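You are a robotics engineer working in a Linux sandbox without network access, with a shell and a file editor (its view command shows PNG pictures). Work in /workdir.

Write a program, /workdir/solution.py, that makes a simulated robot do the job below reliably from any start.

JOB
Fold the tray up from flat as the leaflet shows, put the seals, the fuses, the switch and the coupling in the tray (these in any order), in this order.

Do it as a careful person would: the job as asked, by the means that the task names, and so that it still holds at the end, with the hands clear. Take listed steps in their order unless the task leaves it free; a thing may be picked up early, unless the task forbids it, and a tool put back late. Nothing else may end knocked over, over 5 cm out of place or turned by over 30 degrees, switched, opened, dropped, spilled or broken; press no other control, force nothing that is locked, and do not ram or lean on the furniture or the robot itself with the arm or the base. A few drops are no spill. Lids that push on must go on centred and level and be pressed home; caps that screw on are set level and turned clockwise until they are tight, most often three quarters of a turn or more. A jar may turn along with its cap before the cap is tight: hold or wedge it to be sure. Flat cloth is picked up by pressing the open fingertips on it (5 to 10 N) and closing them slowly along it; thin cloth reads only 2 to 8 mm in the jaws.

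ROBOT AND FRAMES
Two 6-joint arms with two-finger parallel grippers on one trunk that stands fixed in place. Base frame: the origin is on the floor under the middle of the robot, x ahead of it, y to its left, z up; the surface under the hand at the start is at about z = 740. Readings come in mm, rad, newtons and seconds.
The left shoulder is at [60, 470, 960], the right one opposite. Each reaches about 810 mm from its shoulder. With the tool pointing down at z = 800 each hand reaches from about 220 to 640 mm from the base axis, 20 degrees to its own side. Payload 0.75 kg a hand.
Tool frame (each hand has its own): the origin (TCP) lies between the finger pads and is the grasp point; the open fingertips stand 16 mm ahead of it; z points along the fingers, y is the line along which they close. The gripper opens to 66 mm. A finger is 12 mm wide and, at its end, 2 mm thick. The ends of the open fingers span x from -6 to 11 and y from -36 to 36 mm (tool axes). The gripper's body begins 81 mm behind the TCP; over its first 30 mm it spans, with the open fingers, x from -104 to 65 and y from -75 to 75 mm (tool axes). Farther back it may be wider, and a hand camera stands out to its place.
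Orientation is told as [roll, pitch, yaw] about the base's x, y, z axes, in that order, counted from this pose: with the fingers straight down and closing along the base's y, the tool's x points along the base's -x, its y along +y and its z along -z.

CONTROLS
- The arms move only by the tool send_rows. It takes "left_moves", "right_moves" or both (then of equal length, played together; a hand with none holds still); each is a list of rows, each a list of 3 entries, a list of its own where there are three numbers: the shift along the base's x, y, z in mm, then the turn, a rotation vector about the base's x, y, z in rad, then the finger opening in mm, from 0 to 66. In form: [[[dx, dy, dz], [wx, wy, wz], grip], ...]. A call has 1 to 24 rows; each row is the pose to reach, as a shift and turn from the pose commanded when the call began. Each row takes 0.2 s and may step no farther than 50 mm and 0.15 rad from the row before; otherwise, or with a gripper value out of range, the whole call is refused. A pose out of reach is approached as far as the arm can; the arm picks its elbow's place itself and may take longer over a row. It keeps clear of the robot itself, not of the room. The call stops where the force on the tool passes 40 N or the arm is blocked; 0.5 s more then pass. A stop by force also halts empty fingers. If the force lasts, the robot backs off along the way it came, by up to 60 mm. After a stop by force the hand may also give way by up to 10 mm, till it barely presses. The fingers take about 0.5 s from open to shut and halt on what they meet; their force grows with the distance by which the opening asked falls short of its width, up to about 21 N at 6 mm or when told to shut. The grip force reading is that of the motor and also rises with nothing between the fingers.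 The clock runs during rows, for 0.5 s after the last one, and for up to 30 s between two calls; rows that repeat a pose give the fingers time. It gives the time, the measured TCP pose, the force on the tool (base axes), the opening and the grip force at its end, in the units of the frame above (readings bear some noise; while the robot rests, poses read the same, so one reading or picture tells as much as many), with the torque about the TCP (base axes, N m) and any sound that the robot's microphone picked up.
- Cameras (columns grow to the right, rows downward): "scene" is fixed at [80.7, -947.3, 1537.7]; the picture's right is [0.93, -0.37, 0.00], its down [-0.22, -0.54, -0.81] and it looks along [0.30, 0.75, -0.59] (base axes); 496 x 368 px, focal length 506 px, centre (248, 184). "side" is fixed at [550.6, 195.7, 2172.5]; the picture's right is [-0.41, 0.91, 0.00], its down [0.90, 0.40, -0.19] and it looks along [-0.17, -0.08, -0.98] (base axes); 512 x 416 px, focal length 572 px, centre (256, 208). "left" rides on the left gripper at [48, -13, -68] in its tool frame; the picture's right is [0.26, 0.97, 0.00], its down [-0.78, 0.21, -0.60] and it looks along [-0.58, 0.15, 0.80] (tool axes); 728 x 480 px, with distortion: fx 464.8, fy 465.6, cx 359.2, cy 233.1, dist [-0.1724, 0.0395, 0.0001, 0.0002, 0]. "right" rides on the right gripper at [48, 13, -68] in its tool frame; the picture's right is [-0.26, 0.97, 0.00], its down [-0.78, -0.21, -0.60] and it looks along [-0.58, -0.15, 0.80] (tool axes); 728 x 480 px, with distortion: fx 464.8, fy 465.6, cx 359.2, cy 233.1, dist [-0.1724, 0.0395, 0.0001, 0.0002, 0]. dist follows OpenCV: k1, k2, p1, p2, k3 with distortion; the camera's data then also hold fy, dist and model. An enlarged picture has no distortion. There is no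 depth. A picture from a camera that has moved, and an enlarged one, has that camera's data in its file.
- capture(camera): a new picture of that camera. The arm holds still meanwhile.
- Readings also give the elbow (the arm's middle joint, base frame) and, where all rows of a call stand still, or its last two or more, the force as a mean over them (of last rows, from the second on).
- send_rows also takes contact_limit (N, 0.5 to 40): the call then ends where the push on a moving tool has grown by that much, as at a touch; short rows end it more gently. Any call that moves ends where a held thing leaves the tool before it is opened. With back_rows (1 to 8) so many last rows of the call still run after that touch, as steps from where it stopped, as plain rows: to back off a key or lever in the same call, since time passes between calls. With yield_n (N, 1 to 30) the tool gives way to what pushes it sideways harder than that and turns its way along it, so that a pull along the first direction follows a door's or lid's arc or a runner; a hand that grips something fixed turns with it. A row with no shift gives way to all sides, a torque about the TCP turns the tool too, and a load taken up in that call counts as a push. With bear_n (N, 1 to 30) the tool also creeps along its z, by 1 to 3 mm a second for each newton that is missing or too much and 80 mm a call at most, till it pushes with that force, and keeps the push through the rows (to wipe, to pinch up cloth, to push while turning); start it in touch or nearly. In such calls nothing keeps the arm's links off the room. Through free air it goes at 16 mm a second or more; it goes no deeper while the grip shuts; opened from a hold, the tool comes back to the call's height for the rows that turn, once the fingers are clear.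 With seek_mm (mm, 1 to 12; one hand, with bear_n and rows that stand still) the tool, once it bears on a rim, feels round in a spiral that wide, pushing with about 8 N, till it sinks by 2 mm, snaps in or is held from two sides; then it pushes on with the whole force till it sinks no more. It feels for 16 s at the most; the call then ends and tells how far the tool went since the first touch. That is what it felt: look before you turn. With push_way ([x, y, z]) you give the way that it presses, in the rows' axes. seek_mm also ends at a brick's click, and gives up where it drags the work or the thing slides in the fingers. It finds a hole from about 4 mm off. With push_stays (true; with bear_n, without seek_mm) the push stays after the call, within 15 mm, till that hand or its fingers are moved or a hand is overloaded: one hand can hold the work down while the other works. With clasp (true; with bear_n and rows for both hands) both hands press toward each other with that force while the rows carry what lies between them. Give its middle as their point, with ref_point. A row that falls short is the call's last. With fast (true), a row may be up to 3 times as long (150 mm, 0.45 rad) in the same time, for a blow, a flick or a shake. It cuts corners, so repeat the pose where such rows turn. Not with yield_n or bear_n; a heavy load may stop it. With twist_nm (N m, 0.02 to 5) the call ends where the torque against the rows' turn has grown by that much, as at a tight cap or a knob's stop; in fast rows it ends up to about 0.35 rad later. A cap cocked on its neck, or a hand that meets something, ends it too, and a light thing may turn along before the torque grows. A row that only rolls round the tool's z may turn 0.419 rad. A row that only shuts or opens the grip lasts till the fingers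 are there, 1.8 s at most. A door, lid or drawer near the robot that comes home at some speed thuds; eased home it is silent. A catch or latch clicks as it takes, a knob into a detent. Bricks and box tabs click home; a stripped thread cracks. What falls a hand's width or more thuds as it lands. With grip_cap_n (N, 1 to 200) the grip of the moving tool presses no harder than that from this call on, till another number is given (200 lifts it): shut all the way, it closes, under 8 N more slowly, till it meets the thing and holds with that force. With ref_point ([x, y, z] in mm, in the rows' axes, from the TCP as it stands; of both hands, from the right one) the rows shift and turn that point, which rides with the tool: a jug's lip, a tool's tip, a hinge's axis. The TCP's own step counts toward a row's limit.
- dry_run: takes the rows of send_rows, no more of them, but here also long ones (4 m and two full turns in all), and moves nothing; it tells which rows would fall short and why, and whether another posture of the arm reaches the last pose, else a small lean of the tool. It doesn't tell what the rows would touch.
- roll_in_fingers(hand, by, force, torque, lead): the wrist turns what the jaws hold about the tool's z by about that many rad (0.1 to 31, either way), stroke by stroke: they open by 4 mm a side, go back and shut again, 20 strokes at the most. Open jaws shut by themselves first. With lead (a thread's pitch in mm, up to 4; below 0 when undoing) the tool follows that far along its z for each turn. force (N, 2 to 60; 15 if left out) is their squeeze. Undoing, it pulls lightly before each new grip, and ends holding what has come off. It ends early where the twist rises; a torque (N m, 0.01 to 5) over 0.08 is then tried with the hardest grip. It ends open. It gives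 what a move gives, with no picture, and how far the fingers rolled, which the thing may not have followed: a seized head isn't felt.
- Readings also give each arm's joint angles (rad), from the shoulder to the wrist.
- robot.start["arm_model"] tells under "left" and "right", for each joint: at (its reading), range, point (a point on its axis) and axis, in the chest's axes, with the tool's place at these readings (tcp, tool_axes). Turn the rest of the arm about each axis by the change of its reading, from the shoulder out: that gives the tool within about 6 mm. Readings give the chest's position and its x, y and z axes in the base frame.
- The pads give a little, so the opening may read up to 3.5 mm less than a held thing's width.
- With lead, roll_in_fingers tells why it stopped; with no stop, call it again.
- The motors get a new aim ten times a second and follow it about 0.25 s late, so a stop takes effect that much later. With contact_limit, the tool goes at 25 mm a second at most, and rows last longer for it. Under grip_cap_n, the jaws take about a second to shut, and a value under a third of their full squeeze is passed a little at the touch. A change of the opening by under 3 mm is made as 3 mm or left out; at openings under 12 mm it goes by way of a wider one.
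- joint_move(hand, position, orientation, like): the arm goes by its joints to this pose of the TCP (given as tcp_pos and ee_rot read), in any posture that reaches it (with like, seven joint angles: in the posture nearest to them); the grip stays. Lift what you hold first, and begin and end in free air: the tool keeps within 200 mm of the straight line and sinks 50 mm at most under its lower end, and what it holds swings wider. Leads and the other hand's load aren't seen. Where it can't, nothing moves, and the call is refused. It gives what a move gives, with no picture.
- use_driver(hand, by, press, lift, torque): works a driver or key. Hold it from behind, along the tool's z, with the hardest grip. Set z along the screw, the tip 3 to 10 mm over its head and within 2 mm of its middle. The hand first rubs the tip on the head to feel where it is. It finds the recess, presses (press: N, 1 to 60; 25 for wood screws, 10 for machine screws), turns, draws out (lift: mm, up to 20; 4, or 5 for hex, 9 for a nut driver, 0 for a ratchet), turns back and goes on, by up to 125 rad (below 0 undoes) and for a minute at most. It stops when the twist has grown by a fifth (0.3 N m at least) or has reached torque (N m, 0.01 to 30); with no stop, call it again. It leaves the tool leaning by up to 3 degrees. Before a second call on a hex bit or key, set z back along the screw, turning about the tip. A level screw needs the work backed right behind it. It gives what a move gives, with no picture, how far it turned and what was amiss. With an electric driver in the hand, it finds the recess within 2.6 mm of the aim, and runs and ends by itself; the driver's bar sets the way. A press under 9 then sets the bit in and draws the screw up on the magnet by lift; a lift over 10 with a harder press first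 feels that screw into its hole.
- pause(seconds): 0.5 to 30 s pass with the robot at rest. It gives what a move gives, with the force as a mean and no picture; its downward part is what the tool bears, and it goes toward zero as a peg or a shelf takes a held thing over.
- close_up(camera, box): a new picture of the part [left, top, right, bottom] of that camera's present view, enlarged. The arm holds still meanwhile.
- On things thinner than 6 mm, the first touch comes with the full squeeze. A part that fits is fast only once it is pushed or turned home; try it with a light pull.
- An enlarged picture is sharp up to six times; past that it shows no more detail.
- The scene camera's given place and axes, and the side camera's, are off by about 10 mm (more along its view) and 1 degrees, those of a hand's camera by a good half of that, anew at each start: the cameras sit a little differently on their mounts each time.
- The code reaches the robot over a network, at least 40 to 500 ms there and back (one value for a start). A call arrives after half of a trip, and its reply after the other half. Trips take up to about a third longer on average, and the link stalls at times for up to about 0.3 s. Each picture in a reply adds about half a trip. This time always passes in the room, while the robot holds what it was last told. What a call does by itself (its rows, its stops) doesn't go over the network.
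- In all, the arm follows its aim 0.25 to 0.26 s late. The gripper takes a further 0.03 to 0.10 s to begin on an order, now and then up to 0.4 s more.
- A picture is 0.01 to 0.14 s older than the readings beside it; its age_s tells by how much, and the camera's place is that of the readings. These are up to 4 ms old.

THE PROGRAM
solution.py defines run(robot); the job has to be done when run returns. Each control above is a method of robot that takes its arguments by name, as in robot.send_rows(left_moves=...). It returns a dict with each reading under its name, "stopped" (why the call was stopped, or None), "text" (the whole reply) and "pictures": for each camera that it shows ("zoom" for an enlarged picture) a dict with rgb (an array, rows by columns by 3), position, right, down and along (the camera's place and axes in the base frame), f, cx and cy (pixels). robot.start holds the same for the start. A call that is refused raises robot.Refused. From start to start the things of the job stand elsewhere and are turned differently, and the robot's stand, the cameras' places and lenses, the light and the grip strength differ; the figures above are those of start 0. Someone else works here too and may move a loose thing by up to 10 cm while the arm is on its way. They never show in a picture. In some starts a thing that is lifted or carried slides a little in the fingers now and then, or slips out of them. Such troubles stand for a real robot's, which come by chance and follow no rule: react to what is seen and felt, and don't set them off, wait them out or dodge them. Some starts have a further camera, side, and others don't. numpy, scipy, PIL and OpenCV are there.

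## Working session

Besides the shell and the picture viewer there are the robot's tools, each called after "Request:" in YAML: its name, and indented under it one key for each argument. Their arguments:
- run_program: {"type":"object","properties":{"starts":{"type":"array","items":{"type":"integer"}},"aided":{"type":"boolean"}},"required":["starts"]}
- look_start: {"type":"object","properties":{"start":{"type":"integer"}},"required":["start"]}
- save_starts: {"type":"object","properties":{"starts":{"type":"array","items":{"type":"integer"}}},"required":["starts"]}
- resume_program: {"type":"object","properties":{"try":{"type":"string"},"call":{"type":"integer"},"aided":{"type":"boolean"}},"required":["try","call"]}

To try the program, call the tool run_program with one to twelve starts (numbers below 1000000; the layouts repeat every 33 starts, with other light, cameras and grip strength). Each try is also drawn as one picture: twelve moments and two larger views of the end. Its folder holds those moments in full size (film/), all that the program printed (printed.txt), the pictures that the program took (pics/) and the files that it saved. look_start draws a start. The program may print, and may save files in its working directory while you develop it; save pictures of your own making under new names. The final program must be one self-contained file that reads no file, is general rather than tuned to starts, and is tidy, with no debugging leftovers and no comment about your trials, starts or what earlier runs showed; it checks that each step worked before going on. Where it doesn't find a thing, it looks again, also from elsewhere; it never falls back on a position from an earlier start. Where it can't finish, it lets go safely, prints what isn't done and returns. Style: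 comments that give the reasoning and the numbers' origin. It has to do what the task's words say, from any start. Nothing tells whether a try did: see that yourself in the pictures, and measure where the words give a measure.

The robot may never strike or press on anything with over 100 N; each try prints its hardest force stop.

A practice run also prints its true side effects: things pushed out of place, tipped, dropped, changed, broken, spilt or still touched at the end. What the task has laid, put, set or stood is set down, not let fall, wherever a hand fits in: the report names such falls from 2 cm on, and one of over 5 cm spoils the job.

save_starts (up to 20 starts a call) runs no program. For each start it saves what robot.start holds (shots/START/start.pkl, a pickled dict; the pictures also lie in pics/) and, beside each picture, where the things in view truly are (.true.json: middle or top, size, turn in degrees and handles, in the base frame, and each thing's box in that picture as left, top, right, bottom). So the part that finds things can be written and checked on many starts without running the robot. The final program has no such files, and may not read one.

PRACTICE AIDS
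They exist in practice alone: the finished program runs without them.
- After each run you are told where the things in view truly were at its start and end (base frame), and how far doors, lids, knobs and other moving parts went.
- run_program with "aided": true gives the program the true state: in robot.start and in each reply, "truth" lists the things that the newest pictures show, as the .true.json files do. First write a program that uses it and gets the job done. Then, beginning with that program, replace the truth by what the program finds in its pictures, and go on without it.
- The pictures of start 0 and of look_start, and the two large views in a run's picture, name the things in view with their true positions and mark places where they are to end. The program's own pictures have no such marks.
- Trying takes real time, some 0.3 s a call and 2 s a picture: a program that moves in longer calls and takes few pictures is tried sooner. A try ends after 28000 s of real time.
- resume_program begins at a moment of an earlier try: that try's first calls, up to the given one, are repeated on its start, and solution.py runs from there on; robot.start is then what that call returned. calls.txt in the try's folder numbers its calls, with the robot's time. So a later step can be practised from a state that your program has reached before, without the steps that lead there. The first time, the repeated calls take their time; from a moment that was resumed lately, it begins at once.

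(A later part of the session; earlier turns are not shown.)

```bash
cd /workdir && cat src/35_tray.py src/40_vision.py
```

```text
# ---------------------------------------------------------------- the tray

# Tray frame: origin on the bench under the middle of the floor, y along the tray, x across it, away
# from the robot. Sizes are measured in rectified pictures of the flat blank.
CARD = 3.0
HALF_WIDTH, HALF_LENGTH, WALL_EDGE = 66.5, 108.2, 119.3
EAR_CREASE, TOP_CREASE, INNER_CREASE, INNER_EDGE = 105.0, 161.4, 168.2, 219.0
END_HEIGHT, END_THICKNESS = 54.7, 9.4   # of an end wall that is doubled over the ears
SIGNS = (1, -1)

# Each panel: the panel that it hangs on, a point of the crease, and the way out from it when flat.
CREASES = {}
for s in SIGNS:
    CREASES["wall", s] = None, vec(s * HALF_WIDTH, 0, CARD / 2), vec(s, 0, 0)
    CREASES["outer", s] = None, vec(0, s * HALF_LENGTH, CARD / 2), vec(0, s, 0)
    CREASES["top", s] = ("outer", s), vec(0, s * TOP_CREASE, CARD / 2), vec(0, s, 0)
    CREASES["inner", s] = ("top", s), vec(0, s * INNER_CREASE, CARD / 2), vec(0, s, 0)
    for end in SIGNS:
        CREASES["ear", s, end] = ("wall", s), vec(0, end * EAR_CREASE, CARD / 2), vec(0, end, 0)

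# The panels' corners in the flat blank.
SHAPES = {None: vec((66.5, -108.2), (66.5, 108.2), (-66.5, 108.2), (-66.5, -108.2))}
for s in SIGNS:
    SHAPES["wall", s] = vec((66.5, -105.5), (119.3, -105.5), (119.3, 105.5), (66.5, 105.5)) * (s, 1)
    SHAPES["outer", s] = vec((68, 108.2), (68, 161.4), (-68, 161.4), (-68, 108.2)) * (1, s)
    SHAPES["top", s] = vec((64, 161.4), (64, 168.2), (-64, 168.2), (-64, 161.4)) * (1, s)
    SHAPES["inner", s] = vec((64, 168.2), (61, 219), (-61, 219), (-64, 168.2)) * (1, s)
    for end in SIGNS:
        SHAPES["ear", s, end] = vec((117.3, 105), (114.8, 142.3), (101.6, 167.4), (73.5, 167.4), (69.8, 163.5), (69.8, 105)) * (s, end)
RIMS = {name: np.array([(*(a + (b - a) * t), CARD / 2) for a, b in zip(corners, np.roll(corners, -1, 0))
                        for t in np.arange(0, 1, 14 / max(14, norm(b - a)))]) for name, corners in SHAPES.items()}


def end_folds(end, top):
    """The angles of an end that is rolled over its ears."""
    return {("outer", end): 90, ("top", end): top, ("inner", end): 179 - top, ("ear", 1, end): 90, ("ear", -1, end): 90}


CAUGHT, HOME = 73, 85  # the angle of its top crease before and after the tabs click into their slots


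class Frame:
    """The tray's place on the bench, and the angle by which each panel is folded."""

    def __init__(self, x, y, yaw, folds=None):
        self.numbers, self.yaw = vec(x, y, yaw), yaw
        self.origin, self.R = vec(x, y, TABLE), rot_z(yaw)
        self.folds = dict(folds or dict.fromkeys(CREASES, 0.0))
        self.known = {None: (self.R, self.origin)}

    def at(self, *p):
        return self.origin + np.asarray(p[0] if len(p) == 1 else p, float) @ self.R.T

    def way(self, *v):
        return np.asarray(v[0] if len(v) == 1 else v, float) @ self.R.T

    def local(self, p):
        return (p - self.origin) @ self.R

    def moved(self, x, y, yaw):
        return Frame(*self.numbers + (x, y, yaw), self.folds)

    def folded(self, degrees):
        return Frame(*self.numbers, {**self.folds, **{panel: rad(a) for panel, a in degrees.items()}})

    def angle(self, *name):
        return deg(self.folds[name])

    def shut(self, end):
        return self.angle("outer", end) > 79 and self.angle("top", end) + self.angle("inner", end) > 170

    def distance(self, other):
        """How unlike two trays are, a degree counting as a millimetre."""
        return (norm(self.origin - other.origin) + deg(abs(self.yaw - other.yaw))
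                + sum(abs(self.angle(*name) - other.angle(*name)) for name in CREASES))

    def panel(self, name):
        """Turn and shift that take a panel from the flat blank to its place in the base frame."""
        if name not in self.known:
            parent, crease, out = CREASES[name]
            R, shift = self.panel(parent)
            fold = turn(vec(out[1], -out[0], 0) * self.folds[name])
            self.known[name] = R @ fold, shift + R @ (crease - fold @ crease)
        return self.known[name]

    def panels(self):
        return tuple(map(np.array, zip(*map(self.panel, SHAPES))))

    def on(self, name, *p):
        """Where a point of the flat blank is now."""
        R, shift = self.panel(name)
        return shift + np.asarray(p[0] if len(p) == 1 else p, float) @ R.T

    def hand(self, along, x_hint):
        return tool_axes(self.way(along), self.way(x_hint))

    def card_points(self, changes=({},)):
        """Points along the rims of all panels that stand off the bench, as the tray goes through these changes."""
        points = np.vstack([self.folded(change).on(name, RIMS[name]) for change in changes for name in CREASES])
        return points[points[:, 2] > TABLE + 8]
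# ---------------------------------------------------------------- pictures

def bench_colour(rgb):
    """The bench is the coolest of the large bright things in a picture from high up."""
    pixels = rgb[::4, ::4].reshape(-1, 3)
    light = pixels.mean(1)
    pixels = pixels[light > 0.6 * np.percentile(light, 80)]
    warmth = (pixels[:, 0] - pixels[:, 2]) / pixels.sum(1)
    low, high = np.percentile(warmth, (8, 25))
    return np.median(pixels[(warmth >= low) & (warmth <= high)], 0)


def grown(mask, size):
    return cv2.dilate(mask.astype(np.uint8), np.ones((size, size)))


class View:
    """A hand camera's picture, balanced so that the bench is grey. The camera's place follows from
    the arm's calibration."""

    def __init__(self, picture, arm, q):
        self.data, self.arm, self.q = picture, arm, q
        p, R = arm.forward(self.q)
        axes = Rotation.from_matrix(np.column_stack([picture[k] for k in ("right", "down", "along")])).as_matrix()
        self.mount = R.T @ (picture["position"] - p) - TIP * UP, R.T @ axes
        self.place, self.axes = self.pose_with(arm.errors)

        rgb = cv2.GaussianBlur(picture["rgb"].astype(np.float32), (0, 0), 0.7)
        if arm.white is None:
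            arm.white = bench_colour(rgb)
        rgb /= arm.white
        self.rgb = rgb / np.percentile(rgb.mean(-1)[::4, ::4], 80).astype(np.float32)
        self.light = self.rgb.mean(-1)
        red, green, blue = self.rgb.transpose(2, 0, 1)
        # Red less blue is high on the card's face, and low on the bench and on the card's dark cut edges.
        self.brown = red - blue
        warmth = self.brown / (self.light + 0.05)
        self.warm = cv2.blur(warmth, (5, 5)) > 0.08   # paper and the floor are a little warmer than the bench
        # Card in the shade looks warmer than card in the light, and the black hands look a little warm too.
        self.card = (warmth > np.interp(self.light, (0.3, 0.6), (0.6, 0.33))) & (green - blue > 0.2 * self.brown)
        dark = ((self.light < 0.42) & ~self.card & (np.ptp(self.rgb, axis=-1) < 0.2)).astype(np.uint8)
        self.hidden = grown(cv2.morphologyEx(dark, cv2.MORPH_OPEN, np.ones((15, 15))), 11) > 0

    def free(self):
        return (~self.hidden).astype(np.float32)

    def slopes(self):
        """How fast, per pixel to the right and downward, the red changes for its size."""
        red = np.log(cv2.GaussianBlur(self.rgb[..., 0] + np.maximum(self.brown, 0), (0, 0), 1.3) + 0.15)
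        return np.gradient(red)[::-1]

    def card_map(self):
        return self.sample(self.votes(self.card), self.pixels(BENCH_MAP))

    def pose_with(self, errors):
        tip, R = self.arm.true_tool(self.q, errors)
        return tip + R @ (self.mount[0] + errors[6:9]), R @ turn(errors[9:12]) @ self.mount[1]

    def pixels(self, points, pose=None):
        """Pixels of points in the base frame (far off the picture for those behind the camera)."""
        d, (place, axes) = self.data, pose or (self.place, self.axes)
        c = (points - place) @ axes
        depth = np.maximum(c[..., 2], 1e-3)
        x, y = c[..., 0] / depth, c[..., 1] / depth
        k, r = d["dist"], np.minimum(x * x + y * y, 1.6)
        f = 1 + k[0] * r + k[1] * r * r + k[4] * r ** 3
        x, y = x * f + 2 * k[2] * x * y + k[3] * (r + 2 * x * x), y * f + k[2] * (r + 2 * y * y) + 2 * k[3] * x * y
        return np.stack([d["cx"] + d["f"] * x, d["cy"] + d["fy"] * y], -1)

    def on_plane(self, pixels, z):
        d = self.data
        K = np.array([[d["f"], 0, d["cx"]], [0, d["fy"], d["cy"]], [0, 0, 1]])
        xy = cv2.undistortPoints(np.asarray(pixels, float).reshape(-1, 1, 2), K, vec(*d["dist"]))[:, 0]
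        rays = np.c_[xy, np.ones(len(xy))] @ self.axes.T
        return self.place + rays * ((z - self.place[2]) / np.minimum(rays[:, 2:], -1e-3))

    def shadow(self, points, z):
        """Where the lines of sight through these points meet a level plane."""
        return self.place[:2] + (points - self.place)[..., :2] * (self.place[2] - z) / np.maximum(self.place[2] - points[..., 2:], 1)

    def sample(self, image, pixels, outside=0.0):
        """The image's values at these pixels."""
        return map_coordinates(image, [pixels[..., 1] - 0.5, pixels[..., 0] - 0.5], np.float32, order=1, cval=outside)

    def votes(self, mask):
        """1 where the mask holds, -1 where it doesn't, 0 where a hand is in the way."""
        return np.where(self.hidden, 0, 2 * mask.astype(np.float32) - 1)


# ---------------------------------------------------------------- the tray in pictures

CELL = 3.0
BENCH_MAP = np.stack(np.meshgrid(np.arange(60, 840, CELL), np.arange(-600, 600, CELL), TABLE + CARD, indexing="ij"), -1)[:, :, 0]


def silhouette(view, tray):
    """The cells of the bench's map that the tray covers as seen from this camera."""
    mask = np.zeros(BENCH_MAP.shape[:2], np.float32)
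    for name, corners in SHAPES.items():
        cells = (view.shadow(tray.on(name, np.c_[corners, np.full(len(corners), CARD / 2)]), TABLE + CARD) - BENCH_MAP[0, 0, :2]) / CELL
        cv2.fillConvexPoly(mask, np.round(cells[:, ::-1] * 16).astype(np.int32), 1, shift=4)
    return mask


def card_share(views, tray):
    """The share of the tray's area, as far as it is in sight, that looks like card."""
    seen = np.concatenate([view.card_map[silhouette(view, tray) > 0] for view in views])
    return (seen > 0).sum() / max((seen != 0).sum(), 500)


def came_along(before, now, point):
    """Whether the card round a point has kept its place in a moving hand's pictures, and not its place on the bench."""
    spots = BENCH_MAP[norm(BENCH_MAP - point, axis=-1) < 55]
    was = before.sample(before.votes(before.card), before.pixels(spots))
    along, stayed = (was @ now.sample(now.votes(now.card), view.pixels(spots)) for view in (before, now))
    return along > stayed


def slide_to_fit(views, tray, reach, turns):
    """Slide the tray by up to `reach` mm and turn it by each of these degrees till it covers most of what
    looks like card and least of what doesn't."""
    n = int(reach / CELL)
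    padded = [np.pad(view.card_map, n) for view in views]
    best = -np.inf, None
    for angle in turns:
        turned = tray.moved(0, 0, rad(angle))
        scores = sum(cv2.matchTemplate(m, silhouette(view, turned), cv2.TM_CCORR) for view, m in zip(views, padded))
        if scores.max() > best[0]:
            best = scores.max(), turned.moved(*CELL * (vec(*np.unravel_index(scores.argmax(), scores.shape)) - n), 0)
    return best[1]


def outline_of(corners, slot=False):
    """Points 3 mm apart along a panel's sides, each with the way out of the card."""
    rows = []
    for a, b in zip(corners, np.roll(corners, -1, 0)):
        out = unit([b[1] - a[1], a[0] - b[0]])
        out *= np.sign(out @ (a - corners.mean(0))) * (-1 if slot else 1)
        rows += [(*(a + (b - a) * t), 0, *out, 0) for t in np.arange(1.5, norm(b - a) - 1, 3) / norm(b - a)]
    return np.array(rows)


def cut_edges(name):
    """A panel's outline less its creases."""
    rows = outline_of(SHAPES[name])
    for other, (parent, crease, out) in CREASES.items():
        if name in (other, parent):
            rows = rows[abs((rows[:, :3] - crease) @ out) > 0.6]
    if name and name[0] == "inner":   # the tabs are left out
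        rows = rows[(abs(rows[:, 1]) < INNER_EDGE - 1) | (abs(abs(rows[:, 0]) - 35) > 14)]
    return rows


SLOTS = np.vstack([outline_of(vec((21.1, 99.7), (21.1, 104.4), (48.7, 104.4), (48.7, 99.7)) * mirror, True)
                   for mirror in itertools.product(SIGNS, SIGNS)])
BLANK_EDGES = np.vstack([cut_edges(name) for name in CREASES] + [SLOTS]) + (0, 0, CARD, 0, 0, 0)
# Slots and slits are too fine and too close to other edges to be searched for from afar.
BLANK_FINE = (abs(BLANK_EDGES[:, 0]) < 72) & (abs(BLANK_EDGES[:, 1]) < 170)


def nearest_falls(view, points, outs, alongs, reach, pose=None):
    """Search across edges, `reach` pixels either way, for where the card's colour falls off most.
    Returns the pixels found, the normals there, and the size of the fall (0 where hidden)."""
    uv, out, along = (view.pixels(points + d, pose) for d in (0, outs, alongs))
    normals = (along - uv)[:, ::-1] * (1, -1)
    normals *= (np.sign((normals * (out - uv)).sum(1)) / (norm(normals, axis=1) + 1e-9))[:, None]
    steps = np.arange(-reach - 1, reach + 1.01, 0.5)
    profile = view.sample(view.brown, uv[:, None] + steps[:, None] * normals[:, None], np.nan)
    fall, steps = np.nan_to_num(profile[:, :-4] - profile[:, 4:]), steps[2:-2]
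    i, rows = np.clip(fall.argmax(1), 1, len(steps) - 2), np.arange(len(uv))
    a, b, c = fall[rows, i - 1], fall[rows, i], fall[rows, i + 1]
    found = uv + (steps[i] + 0.5 * np.clip((a - c) / np.minimum(a - 2 * b + c, -1e-6) / 2, -1, 1))[:, None] * normals
    return found, normals, np.where(view.sample(view.free, found) < 0.99, 0, b)


FALL = 0.1  # a fifth of the lit card's red less blue


# ---------------------------------------------------------------- calibration

# What the task says of the errors: joints some degrees, camera mounts about 6 mm and 0.6 degrees.
ERROR_SIZES = vec(0.02, 0.01, 0.01, 0.05, 0.03, 0.03, 6, 6, 6, 0.012, 0.012, 0.012, 1.5, 1.5, 1.5, 0.003, 0.003, 0.003)


class Sighting:
    """A camera's pose against the flat blank, and the open fingertips in the same picture."""

    def __init__(self, view, tray):
        self.view, self.miss = view, np.inf
        tray = slide_to_fit([view], tray, 70, range(-12, 13, 3))
        x = np.zeros(6)

        def pose(x):
            return view.place + x[:3], turn(x[3:]) @ view.axes
        for reach in (30, 20, 12, 6, 3, 2):
            edges = BLANK_EDGES[~BLANK_FINE] if reach > 10 else BLANK_EDGES
            points, outs = tray.at(edges[:, :3]), tray.way(edges[:, 3:])
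            found, normals, fall = nearest_falls(view, points, outs, np.cross(UP, outs), reach, pose(x))
            points, found, normals = (a[fall > FALL] for a in (points, found, normals))
            if len(points) < 25:
                return
            prior = max(1, reach / 4) / vec(20, 20, 20, 0.08, 0.08, 0.08)
            fit = least_squares(lambda x: np.r_[((view.pixels(points, pose(x)) - found) * normals).sum(1), x * prior], x,
                                loss="cauchy", f_scale=max(0.4, reach / 6), x_scale=[1, 1, 1, 0.005, 0.005, 0.005])
            x = fit.x
        # The camera's pose in the tray's frame, and a weight that tells how well each part of it is known.
        self.place, self.axes = tray.local(pose(x)[0]), tray.R.T @ pose(x)[1]
        J = fit.jac[:-6] @ np.kron(np.eye(2), tray.R)
        floor = np.diag(vec(0.3, 0.3, 0.3, 0.0015, 0.0015, 0.0015) ** 2)
        self.weight = np.linalg.cholesky(np.linalg.inv(np.linalg.inv(J.T @ J + np.diag(prior ** 2) / 100) + floor)).T
        self.miss = np.median(abs(fit.fun[:-6]))
        self.tips = [self.fingertip(side) for side in SIGNS]

    def tip_pixels(self, side, errors):
        corners = vec((-1.1, 33, 0), (9.1, 33, 0), (9.1, 35, 0)) * (1, side, 1)
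        return self.view.pixels(corners, (self.view.mount[0] + errors[6:9], turn(errors[9:12]) @ self.view.mount[1]))

    def fingertip(self, side):
        """Five directions round a fingertip in the picture, and how far the finger reaches in each."""
        a, b, _ = self.tip_pixels(side, np.zeros(18))
        along = unit(b - a)
        across = -side * vec(along[1], -along[0]) * np.sign(along[1])
        ways = np.array([np.cos(t) * across + np.sin(t) * along for t in rad(vec(75, 45, 15, -8, -22))])
        dark = cv2.morphologyEx((self.view.light < 0.48).astype(np.uint8), cv2.MORPH_OPEN, np.ones((3, 3)))
        labels = cv2.connectedComponents(dark)[1]
        half = np.array_split(labels, 2, axis=1)[side > 0]
        pixels = np.argwhere(labels == np.bincount(half[half > 0], minlength=1).argmax())[:, ::-1] + 0.5
        pixels = pixels[norm(pixels - (a + b) / 2, axis=1) < 110]
        return ways, (pixels @ ways.T).max(0, initial=-1e3)

    def tip_misses(self, errors):
        return np.concatenate([(self.tip_pixels(side, errors) @ ways.T).max(0) - reach
                               for side, (ways, reach) in zip(SIGNS, self.tips)])

    def pose_miss(self, tray, errors):
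        place, axes = self.view.pose_with(errors)
        return self.weight @ np.r_[tray.local(place) - self.place, rotvec(tray.R.T @ axes @ self.axes.T)]


def calibrate(arms, sightings, tray):
    """Fit both arms' errors and the blank's place to the sightings. Returns that place, and
    each sighting's miss in units of what it should be."""
    def state(x):
        return tray.moved(*x[:3] * (10, 10, 0.05)), dict(zip(arms, x[3:].reshape(2, 18) * ERROR_SIZES))

    def misses(x):
        frame, errors = state(x)
        tips = [np.median([s.tip_misses(errors[arm]) for s in sightings if s.view.arm is arm], 0) / 0.6 for arm in arms]
        return np.concatenate([s.pose_miss(frame, errors[s.view.arm]) for s in sightings] + tips + [x[:3] / 3, x[3:]])
    fit = least_squares(misses, np.zeros(39), loss="soft_l1", f_scale=2)
    frame, errors = state(fit.x)
    for arm in arms:
        arm.errors = errors[arm]
    return frame, np.sqrt((fit.fun[:6 * len(sightings)].reshape(-1, 6) ** 2).mean(1))
```

```bash
cd /workdir && cat src/45_things.py src/50_survey.py src/55_track.py
```

```text
# ---------------------------------------------------------------- the leaflet and the parts

def sheet_axes(yaw):
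    """Along the lower edge, up the sheet and out of it, for an A3 leaflet that leans back by 30 degrees."""
    return rot_z(yaw) @ np.column_stack([(0, -1, 0), (0.5, 0, 0.866), (-0.866, 0, 0.5)])


def find_leaflet(views):
    """The place at which points on the sheet's lower part look like paper, and points round it like bench."""
    inside = [(u, v, 0) for u in np.linspace(-202, 202, 13) for v in (10, 45, 110)] + [(u * 202, v, 0) for u in SIGNS for v in (25, 75, 150)]
    beside = [(u * w, v, 0) for u in SIGNS for w in (218, 240) for v in (25, 75, 110, 150)]
    before = [(u, -0.5 * d, 0.866 * d) for u in np.linspace(-200, 200, 13) for d in (8, 22)]
    points, signs = vec(*inside, *beside, *before), np.r_[[1] * len(inside), [-1] * len(beside + before)]
    votes = [cv2.blur(view.votes(view.warm) * ~view.card, (5, 5)) for view in views]
    best = vec(620, 0, 0)
    for spans, steps in (((170, 330, 0.8), (14, 30, 0.08)), ((15, 30, 0.08), (3, 5, 0.016))):
        xs, ys, yaws = (middle + np.arange(-span, span + step / 2, step) for middle, span, step in zip(best, spans, steps))
        places = np.array([(x, y, TABLE + 2) for x in xs for y in ys])
        scores = np.array([sum(view.sample(vote, view.pixels(places[:, None] + points @ sheet_axes(yaw).T)) for view, vote in zip(views, votes)) * signs
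                           for yaw in yaws])
        i, j = np.unravel_index(np.clip(scores, -2, 2).sum(-1).argmax(), scores.shape[:2])
        best = vec(*places[j, :2], yaws[i])
    return places[j], sheet_axes(yaws[i])


def inside(tray, point):
    return (abs(tray.local(point)[:2]) < (HALF_WIDTH, HALF_LENGTH)).all()


class Part:
    """A part that lies on the bench or in the tray. `BODY` is the length, width and height of its coloured box,
    whose colour has `RATIO` times as much in one channel as in the others."""

    CHANNEL, RATIO, BODY, LENGTH = None, None, None, None

    def __init__(self, name):
        self.name, self.base, self.yaw = name, None, 0.0   # base: the middle of the box's underside
        self.body, self.fallen = self.BODY, False          # one that has fallen may lie on its side

    @property
    def width(self):
        return self.body[1]

    @property
    def height(self):
        return self.body[2]

    def distance(self, points):
        p = (points - self.base - self.height / 2 * UP) @ rot_z(self.yaw)
        return norm(np.maximum(abs(p) - vec(self.LENGTH, self.width, self.height) / 2, 0), axis=-1)

    def footprint(self):
        shares = np.linspace(-0.5, 0.5, 7)
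        return self.base + vec(*itertools.product(shares * self.LENGTH, shares * self.width, [5])) @ rot_z(self.yaw).T

    def put(self, base, yaw):
        """The part as it would lie there."""
        other = copy.copy(self)
        other.base, other.yaw = base, yaw
        return other

    def grip_yaws(self):
        return self.yaw, self.yaw + np.pi

    def find(self, views, tray, within):
        """Take the best sighting in the arms' reach, if it fits `within` so many mm, as the part's place. Returns whether there was one."""
        seen = [(miss, vec(*middle, floor), yaw, body) for floor in (TABLE, TABLE + CARD) for view in views
                for miss, middle, yaw, body in self.sightings(view, floor) if miss < within and 170 < middle[0] < 760 and abs(middle[1]) < 600
                and inside(tray, vec(*middle, floor)) == (floor > TABLE)]
        if seen:
            _, self.base, self.yaw, self.body = min(seen, key=lambda s: s[0])
        return bool(seen)

    def sightings(self, view, floor):
        """For each blob of the part's colour: how badly (mm) the box's outline fits it, and how the box then lies."""
        own, others = view.rgb[..., self.CHANNEL], np.delete(view.rgb, self.CHANNEL, -1).max(-1)
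        mask = cv2.morphologyEx((own > self.RATIO * others + 0.03).astype(np.uint8), cv2.MORPH_OPEN, np.ones((2, 2)))
        count, labels, stats, _ = cv2.connectedComponentsWithStats(grown(mask, 7))
        ways = np.array([(np.cos(a), np.sin(a)) for a in np.arange(24) * np.pi / 12])
        z = floor + self.BODY[2] / 2
        for label in range(1, count):
            if stats[label, 4] < 300:
                continue
            hull = cv2.convexHull(np.argwhere((labels == label) & (mask > 0))[:, ::-1].astype(np.int32))[:, 0] + 0.5
            outline = view.on_plane(hull, z)[:, :2]
            reach, middle = (outline @ ways.T).max(0), (outline.min(0) + outline.max(0)) / 2
            if np.ptp(outline, axis=0).max() > 2.5 * self.BODY[0]:
                continue
            for body in (self.BODY, self.BODY[[0, 2, 1]])[:1 + self.fallen]:
                corners = vec(*itertools.product((-0.5, 0.5), (-0.5, 0.5), (0, 1))) * body

                def misses(x):
                    return (view.shadow(vec(*x[:2], floor) + corners @ rot_z(x[2]).T, z) @ ways.T).max(0) - reach
                fit = min((least_squares(misses, (*middle, yaw), x_scale=(1, 1, 0.03)) for yaw in (0, 1, 2)), key=lambda fit: fit.cost)
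                yield np.sqrt(np.mean(fit.fun ** 2)), fit.x[:2], fit.x[2], body


class Seals(Part):
    CHANNEL, RATIO, BODY, LENGTH = 2, 1.3, vec(70, 45, 22), 70


class Fuses(Part):
    CHANNEL, RATIO, BODY, LENGTH = 1, 1.25, vec(55, 34, 20), 55


class Switch(Part):
    """Its head stands out 28 mm from one end of the red body; there is room left for it at both."""

    CHANNEL, RATIO, BODY, LENGTH = 0, 2.0, vec(45, 28, 22.5), 101


class Coupling(Part):
    """As grey as the bench, but with a dark bore in its top and an orange spider that shows at its side."""

    BODY, LENGTH = vec(34, 34, 30), 34

    def grip_yaws(self):
        return np.arange(8) * np.pi / 4

    def sightings(self, view, floor):
        red, green, blue = view.rgb.transpose(2, 0, 1)
        orange = np.argwhere((red > 1.55 * green + 0.02) & (green > 1.35 * blue) & (red > 0.3))[:, ::-1] + 0.5
        if not len(orange):
            return
        spider = view.on_plane(orange, floor + 15)[:, :2]
        around = cv2.morphologyEx(view.light, cv2.MORPH_CLOSE, np.ones((41, 41)))
        count, labels, stats, middles = cv2.connectedComponentsWithStats((view.light < 0.45 * around).astype(np.uint8))
        ring = np.array([(np.cos(a), np.sin(a), 0) for a in np.arange(16) * np.pi / 8])
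        for label in np.flatnonzero((stats[:, 4] > 12) & (stats[:, 4] < 1500)):
            middle = view.on_plane(middles[label] + 0.5, floor + self.BODY[2])[0]
            bore, face = (view.sample(view.light, view.pixels(middle + np.vstack([r * ring for r in radii]))) for radii in ((1, 3), (8, 11, 14)))
            near = (norm(spider - middle[:2], axis=1) < 26).sum()
            if near >= 3 and bore.max() < 0.7 * face.min():
                yield 10 * face.std() / face.mean() + 2 * bore.mean() / face.mean(), middle[:2], 0.0, self.BODY


def find_bench(views):
    """Returns the x of the bench's front edge, which runs about square to the robot, and the spots
    within easy reach round which the bench is bare for 65 mm in the pictures that show them."""
    votes = 0
    for view in views:
        grey = (np.ptp(view.rgb, axis=-1) < 0.2 * view.light) & (view.light > 0.45) & ~view.warm
        votes = votes + view.sample(view.votes(grey), view.pixels(BENCH_MAP))
    bare = cv2.medianBlur((votes > 0).astype(np.uint8), 5)
    # Coming from the robot, to either side of its grey deck, the bench begins with the first 45 mm that are bare.
    begins = cv2.erode(bare, np.ones((15, 1)), anchor=(0, 0))[:, abs(abs(BENCH_MAP[0, :, 1]) - 390) < 90].argmax(0)
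    clear = cv2.distanceTransform(bare, cv2.DIST_L2, 3) * CELL
    spots = BENCH_MAP[::5, ::5][clear[::5, ::5] > 65] - CARD * UP
    return BENCH_MAP[int(np.median(begins)), 0, 0], spots[(spots[:, 0] > 270) & (spots[:, 0] < 540) & (abs(spots[:, 1]) < 520)]
# ---------------------------------------------------------------- looking

def looking(azimuth, tilt, roll=0.0):
    """Tool axes with the fingers tilted toward an azimuth. At no roll the camera looks that way too,
    36 degrees higher than the fingers."""
    return rot_z(azimuth) @ rot_y(-tilt) @ FINGERS_DOWN @ rot_z(roll)


def aimed_at(point, R, height):
    """The pose, this high over the bench, from which a point lies in the clear upper half of the picture."""
    sight = R @ vec(-0.4, 0, 0.92)
    eye = point - sight * (TABLE + height + 84 * -R[2, 2] - point[2]) / -sight[2]
    return Pose(eye - R @ vec(48, 0, -84), R, 66)


def survey_poses(arm, again=False):
    """From over the leaflet's top, four pictures cover all that an arm reaches; a second round is taken from elsewhere."""
    s = arm.side
    spots = ((240, 460, -0.4), (240, 250, 0), (240, 460, -1.6), (460, 460, -2.0))
    if again:
        spots = ((300, 380, 0.3), (330, 200, -0.3), (330, 260, -1.3), (480, 330, -1.5))
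    return [Pose((x, y * s, 1040), looking(azimuth * s, -0.15), 66) for x, y, azimuth in spots]


def watching_poses(arm, tray):
    """Poses over the tray's end from which all of it shows between the open fingers; the best one first."""
    poses = []
    for back, height in ((0, 230), (40, 250), (80, 290), (120, 300)):
        spot = tray.at(0, 218 * arm.side, height)
        spot[0] = np.clip(spot[0], 280, 430) - back
        spot[1] = arm.side * max(arm.side * spot[1], 40)
        way = tray.origin - spot
        poses.append(Pose(spot, looking(np.arctan2(way[1], way[0]), -0.1), 66))
    return poses


def calibration_poses(arm, tray):
    """Poses over the blank's near end, with the wrist turned and bent in many ways."""
    s, poses = arm.side, []
    for azimuth, tilt, roll, height in ((1.0, 0.1, 0.6, 150), (1.5, 0.45, 0, 110), (0.3, 0.3, -0.8, 130), (1.0, 0.5, 0, 90),
                                        (1.2, 0, -0.4, 120), (1.9, 0.1, 0.3, 100), (0.7, 0.35, 0.9, 110), (1.3, 0.3, 0, 160)):
        R = looking(-azimuth * s, tilt, roll * s)
        sight = R @ vec(-0.3, 0, 0.95)
        point = tray.at(0, 110 * s, 0) + sight * height / sight[2]
        poses.append(Pose((max(point[0], 290), *point[1:]), R, 66))
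    return poses
# ---------------------------------------------------------------- following the tray as it is folded

def sides_of(corners):
    """A convex panel as the normals of its sides, and how far out along them it reaches."""
    normals = (np.roll(corners, -1, 0) - corners)[:, ::-1] * (1, -1)
    normals *= np.sign((normals * (corners - corners.mean(0))).sum(1))[:, None]
    return normals, (normals * corners).sum(1)


def border_of(name):
    """Points 6 mm apart round a panel: place, way out of the card, and whether the card is cut there."""
    rows, cut = outline_of(SHAPES[name])[::2], cut_edges(name)
    rows = np.c_[rows, (abs(rows[:, None] - cut).sum(-1) < 0.01).any(1)]
    return rows if name else np.vstack([rows, np.c_[SLOTS[::2], np.ones(len(SLOTS[::2]))]])


SIDES = {name: sides_of(corners) for name, corners in SHAPES.items()}
BORDERS = {name: border_of(name) for name in SHAPES}
BORDER_PANELS = np.concatenate([[i] * len(rows) for i, rows in enumerate(BORDERS.values())])
BORDER_ROWS = np.vstack(list(BORDERS.values()))


def first_card(panels, eye, points):
    """How far along the line of sight to each point (1 is at the point) there first is card."""
    first = np.full(len(points), np.inf)
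    for (normals, reach), R, shift in zip(SIDES.values(), *panels):
        start, rays = (eye - shift) @ R, (points - eye) @ R
        t = (CARD / 2 - start[2]) / (rays[:, 2] + 1e-9)
        inside = ((start[:2] + t[:, None] * rays[:, :2]) @ normals.T <= reach).all(1)
        first = np.where(inside & (t > 0), np.minimum(first, t), first)
    return first


class Outline:
    """The borders of those faces of the panels that are turned to a camera."""

    def __init__(self, view, tray):
        self.view, self.panels = view, tray.panels()
        R, shift = (a[BORDER_PANELS] for a in self.panels)
        normals = R[:, :, 2]
        self.flat = BORDER_ROWS[:, :3] + np.outer(((view.place - shift) * normals).sum(1) > CARD / 2, CARD * UP)
        self.points = self.placed(self.panels, slice(None))
        self.outs = np.einsum("nij,nj->ni", R, BORDER_ROWS[:, 3:6])
        self.alongs = np.cross(normals, self.outs)
        self.sights = (view.place - self.points) / norm(view.place - self.points, axis=1)[:, None]
        self.facing = abs((self.sights * normals).sum(1))
        self.seen = first_card(self.panels, view.place, self.points) > 0.99

    def placed(self, panels, which):
        R, shift = (a[BORDER_PANELS[which]] for a in panels)
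        return shift + np.einsum("nij,nj->ni", R, self.flat[which])

    def sharp(self):
        """Where the card's colour must fall off: against the bench, and at cut edges that face the camera."""
        open_ = np.isinf(first_card(self.panels, self.view.place, self.points + 5 * self.outs))
        cut = (BORDER_ROWS[:, 6] > 0) & ((self.outs * self.sights).sum(1) > 0.3)
        # A cut across the flutes is half card-coloured, so against the bench its far rim is the edge that shows.
        self.flat[:, 2] = np.where(open_ & cut & (abs(BORDER_ROWS[:, 3]) > 0.7), CARD - self.flat[:, 2], self.flat[:, 2])
        self.points = self.placed(self.panels, slice(None))
        return np.flatnonzero(self.seen & (self.facing > 0.12) & (open_ | cut))

    def support(self):
        """How many mm of these borders run along an edge in the picture, less those that don't."""
        view, points = self.view, self.points[self.seen]
        uv = view.pixels(points)
        along = view.pixels(points + self.alongs[self.seen]) - uv
        length = norm(along, axis=1)
        gx, gy = (view.sample(g, uv) for g in view.slopes)
        across = (abs(gx * along[:, 1] - gy * along[:, 0]) - abs(gx * along[:, 0] + gy * along[:, 1])) / (length + 1e-9)
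        weight = 6 * np.minimum(length, 1) * view.sample(view.free, uv) * np.where(BORDER_ROWS[self.seen, 6] > 0, 1, 0.5)
        return weight @ (np.clip(across / 0.03, 0, 1) - 0.5)


def agreement(views, tray):
    """How well a tray fits the pictures, in mm of edge; a band of 10 mm that is rightly taken for card counts like an edge."""
    return sum(Outline(view, tray).support() + (view.card_map * silhouette(view, tray)).sum() * CELL ** 2 / 10 for view in views)


def fit_edges(views, tray, reaches):
    """Move the tray, and turn its panels a little, till its sharp borders lie on the pictures' edges."""
    # A panel that lies flat, or belongs to an end that is shut, has no play.
    loose = vec(*[0.003 if abs(angle) < 0.03 or name[0] != "wall" and tray.shut(name[-1]) else 0.1 for name, angle in tray.folds.items()])
    first, x = tray, np.zeros(3 + len(loose))

    def changed(x):
        return Frame(*first.numbers + x[:3], dict(zip(first.folds, vec(*first.folds.values()) + x[3:] * loose)))
    for reach in reaches:
        matches = []
        for view in views:
            outline = Outline(view, changed(x))
            which = outline.sharp()
            found, normals, fall = nearest_falls(view, outline.points[which], outline.outs[which], outline.alongs[which], reach)
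            matches.append((outline, *(a[fall > 0.6 * FALL] for a in (which, found, normals))))

        def misses(x):
            panels = changed(x).panels()
            return np.concatenate([((outline.view.pixels(outline.placed(panels, which)) - found) * normals).sum(1)
                                   for outline, which, found, normals in matches] + [x[:3] / (20, 20, 0.2), 1.5 * x[3:]])
        x = least_squares(misses, x, loss="soft_l1", f_scale=max(0.5, reach / 8), x_scale=[1, 1, 0.01] + [0.2] * len(loose), max_nfev=8).x
    return changed(x)


def fold_options(tray):
    """Groups of other ways in which the panels may stand."""
    for side in SIGNS:
        yield [{("wall", side): a} for a in range(0, 106, 5)]
    for end in SIGNS:
        if not tray.shut(end):
            for side in SIGNS:
                angles = range(-60, 111, 5) if tray.angle("wall", side) > 45 else range(-20, 31, 4)
                yield [{("ear", side, end): a} for a in angles]
        if min(tray.angle("wall", side) for side in SIGNS) > 45:
            names = ("outer", end), ("top", end), ("inner", end)
            straight, curled = [(a, 0, 0) for a in range(0, 60, 4)], itertools.product((45, 52, 59), (20, 40, 55), (10, 35, 60))
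            yield [dict(zip(names, a)) for a in (*straight, *curled)] + [end_folds(end, HOME)]


def track(views, guesses):
    """The tray that fits the pictures best, starting from each guess; and the share of its area that looks like card."""
    fits = []
    for guess in guesses:
        tray = slide_to_fit(views, guess, 130, range(-30, 31, 3))
        tray = fit_edges(views, tray, (12, 6, 3))
        score = agreement(views, tray)
        for options in fold_options(tray):
            scores = [agreement(views, tray.folded(option)) for option in options]
            if max(scores) > score + 10:
                tray, score = tray.folded(options[np.argmax(scores)]), max(scores)
        tray = fit_edges(views, tray, (5, 3, 2))
        fits.append((agreement(views, tray), tray))
    tray = max(fits, key=lambda fit: fit[0])[1]
    return tray, card_share(views, tray)
```

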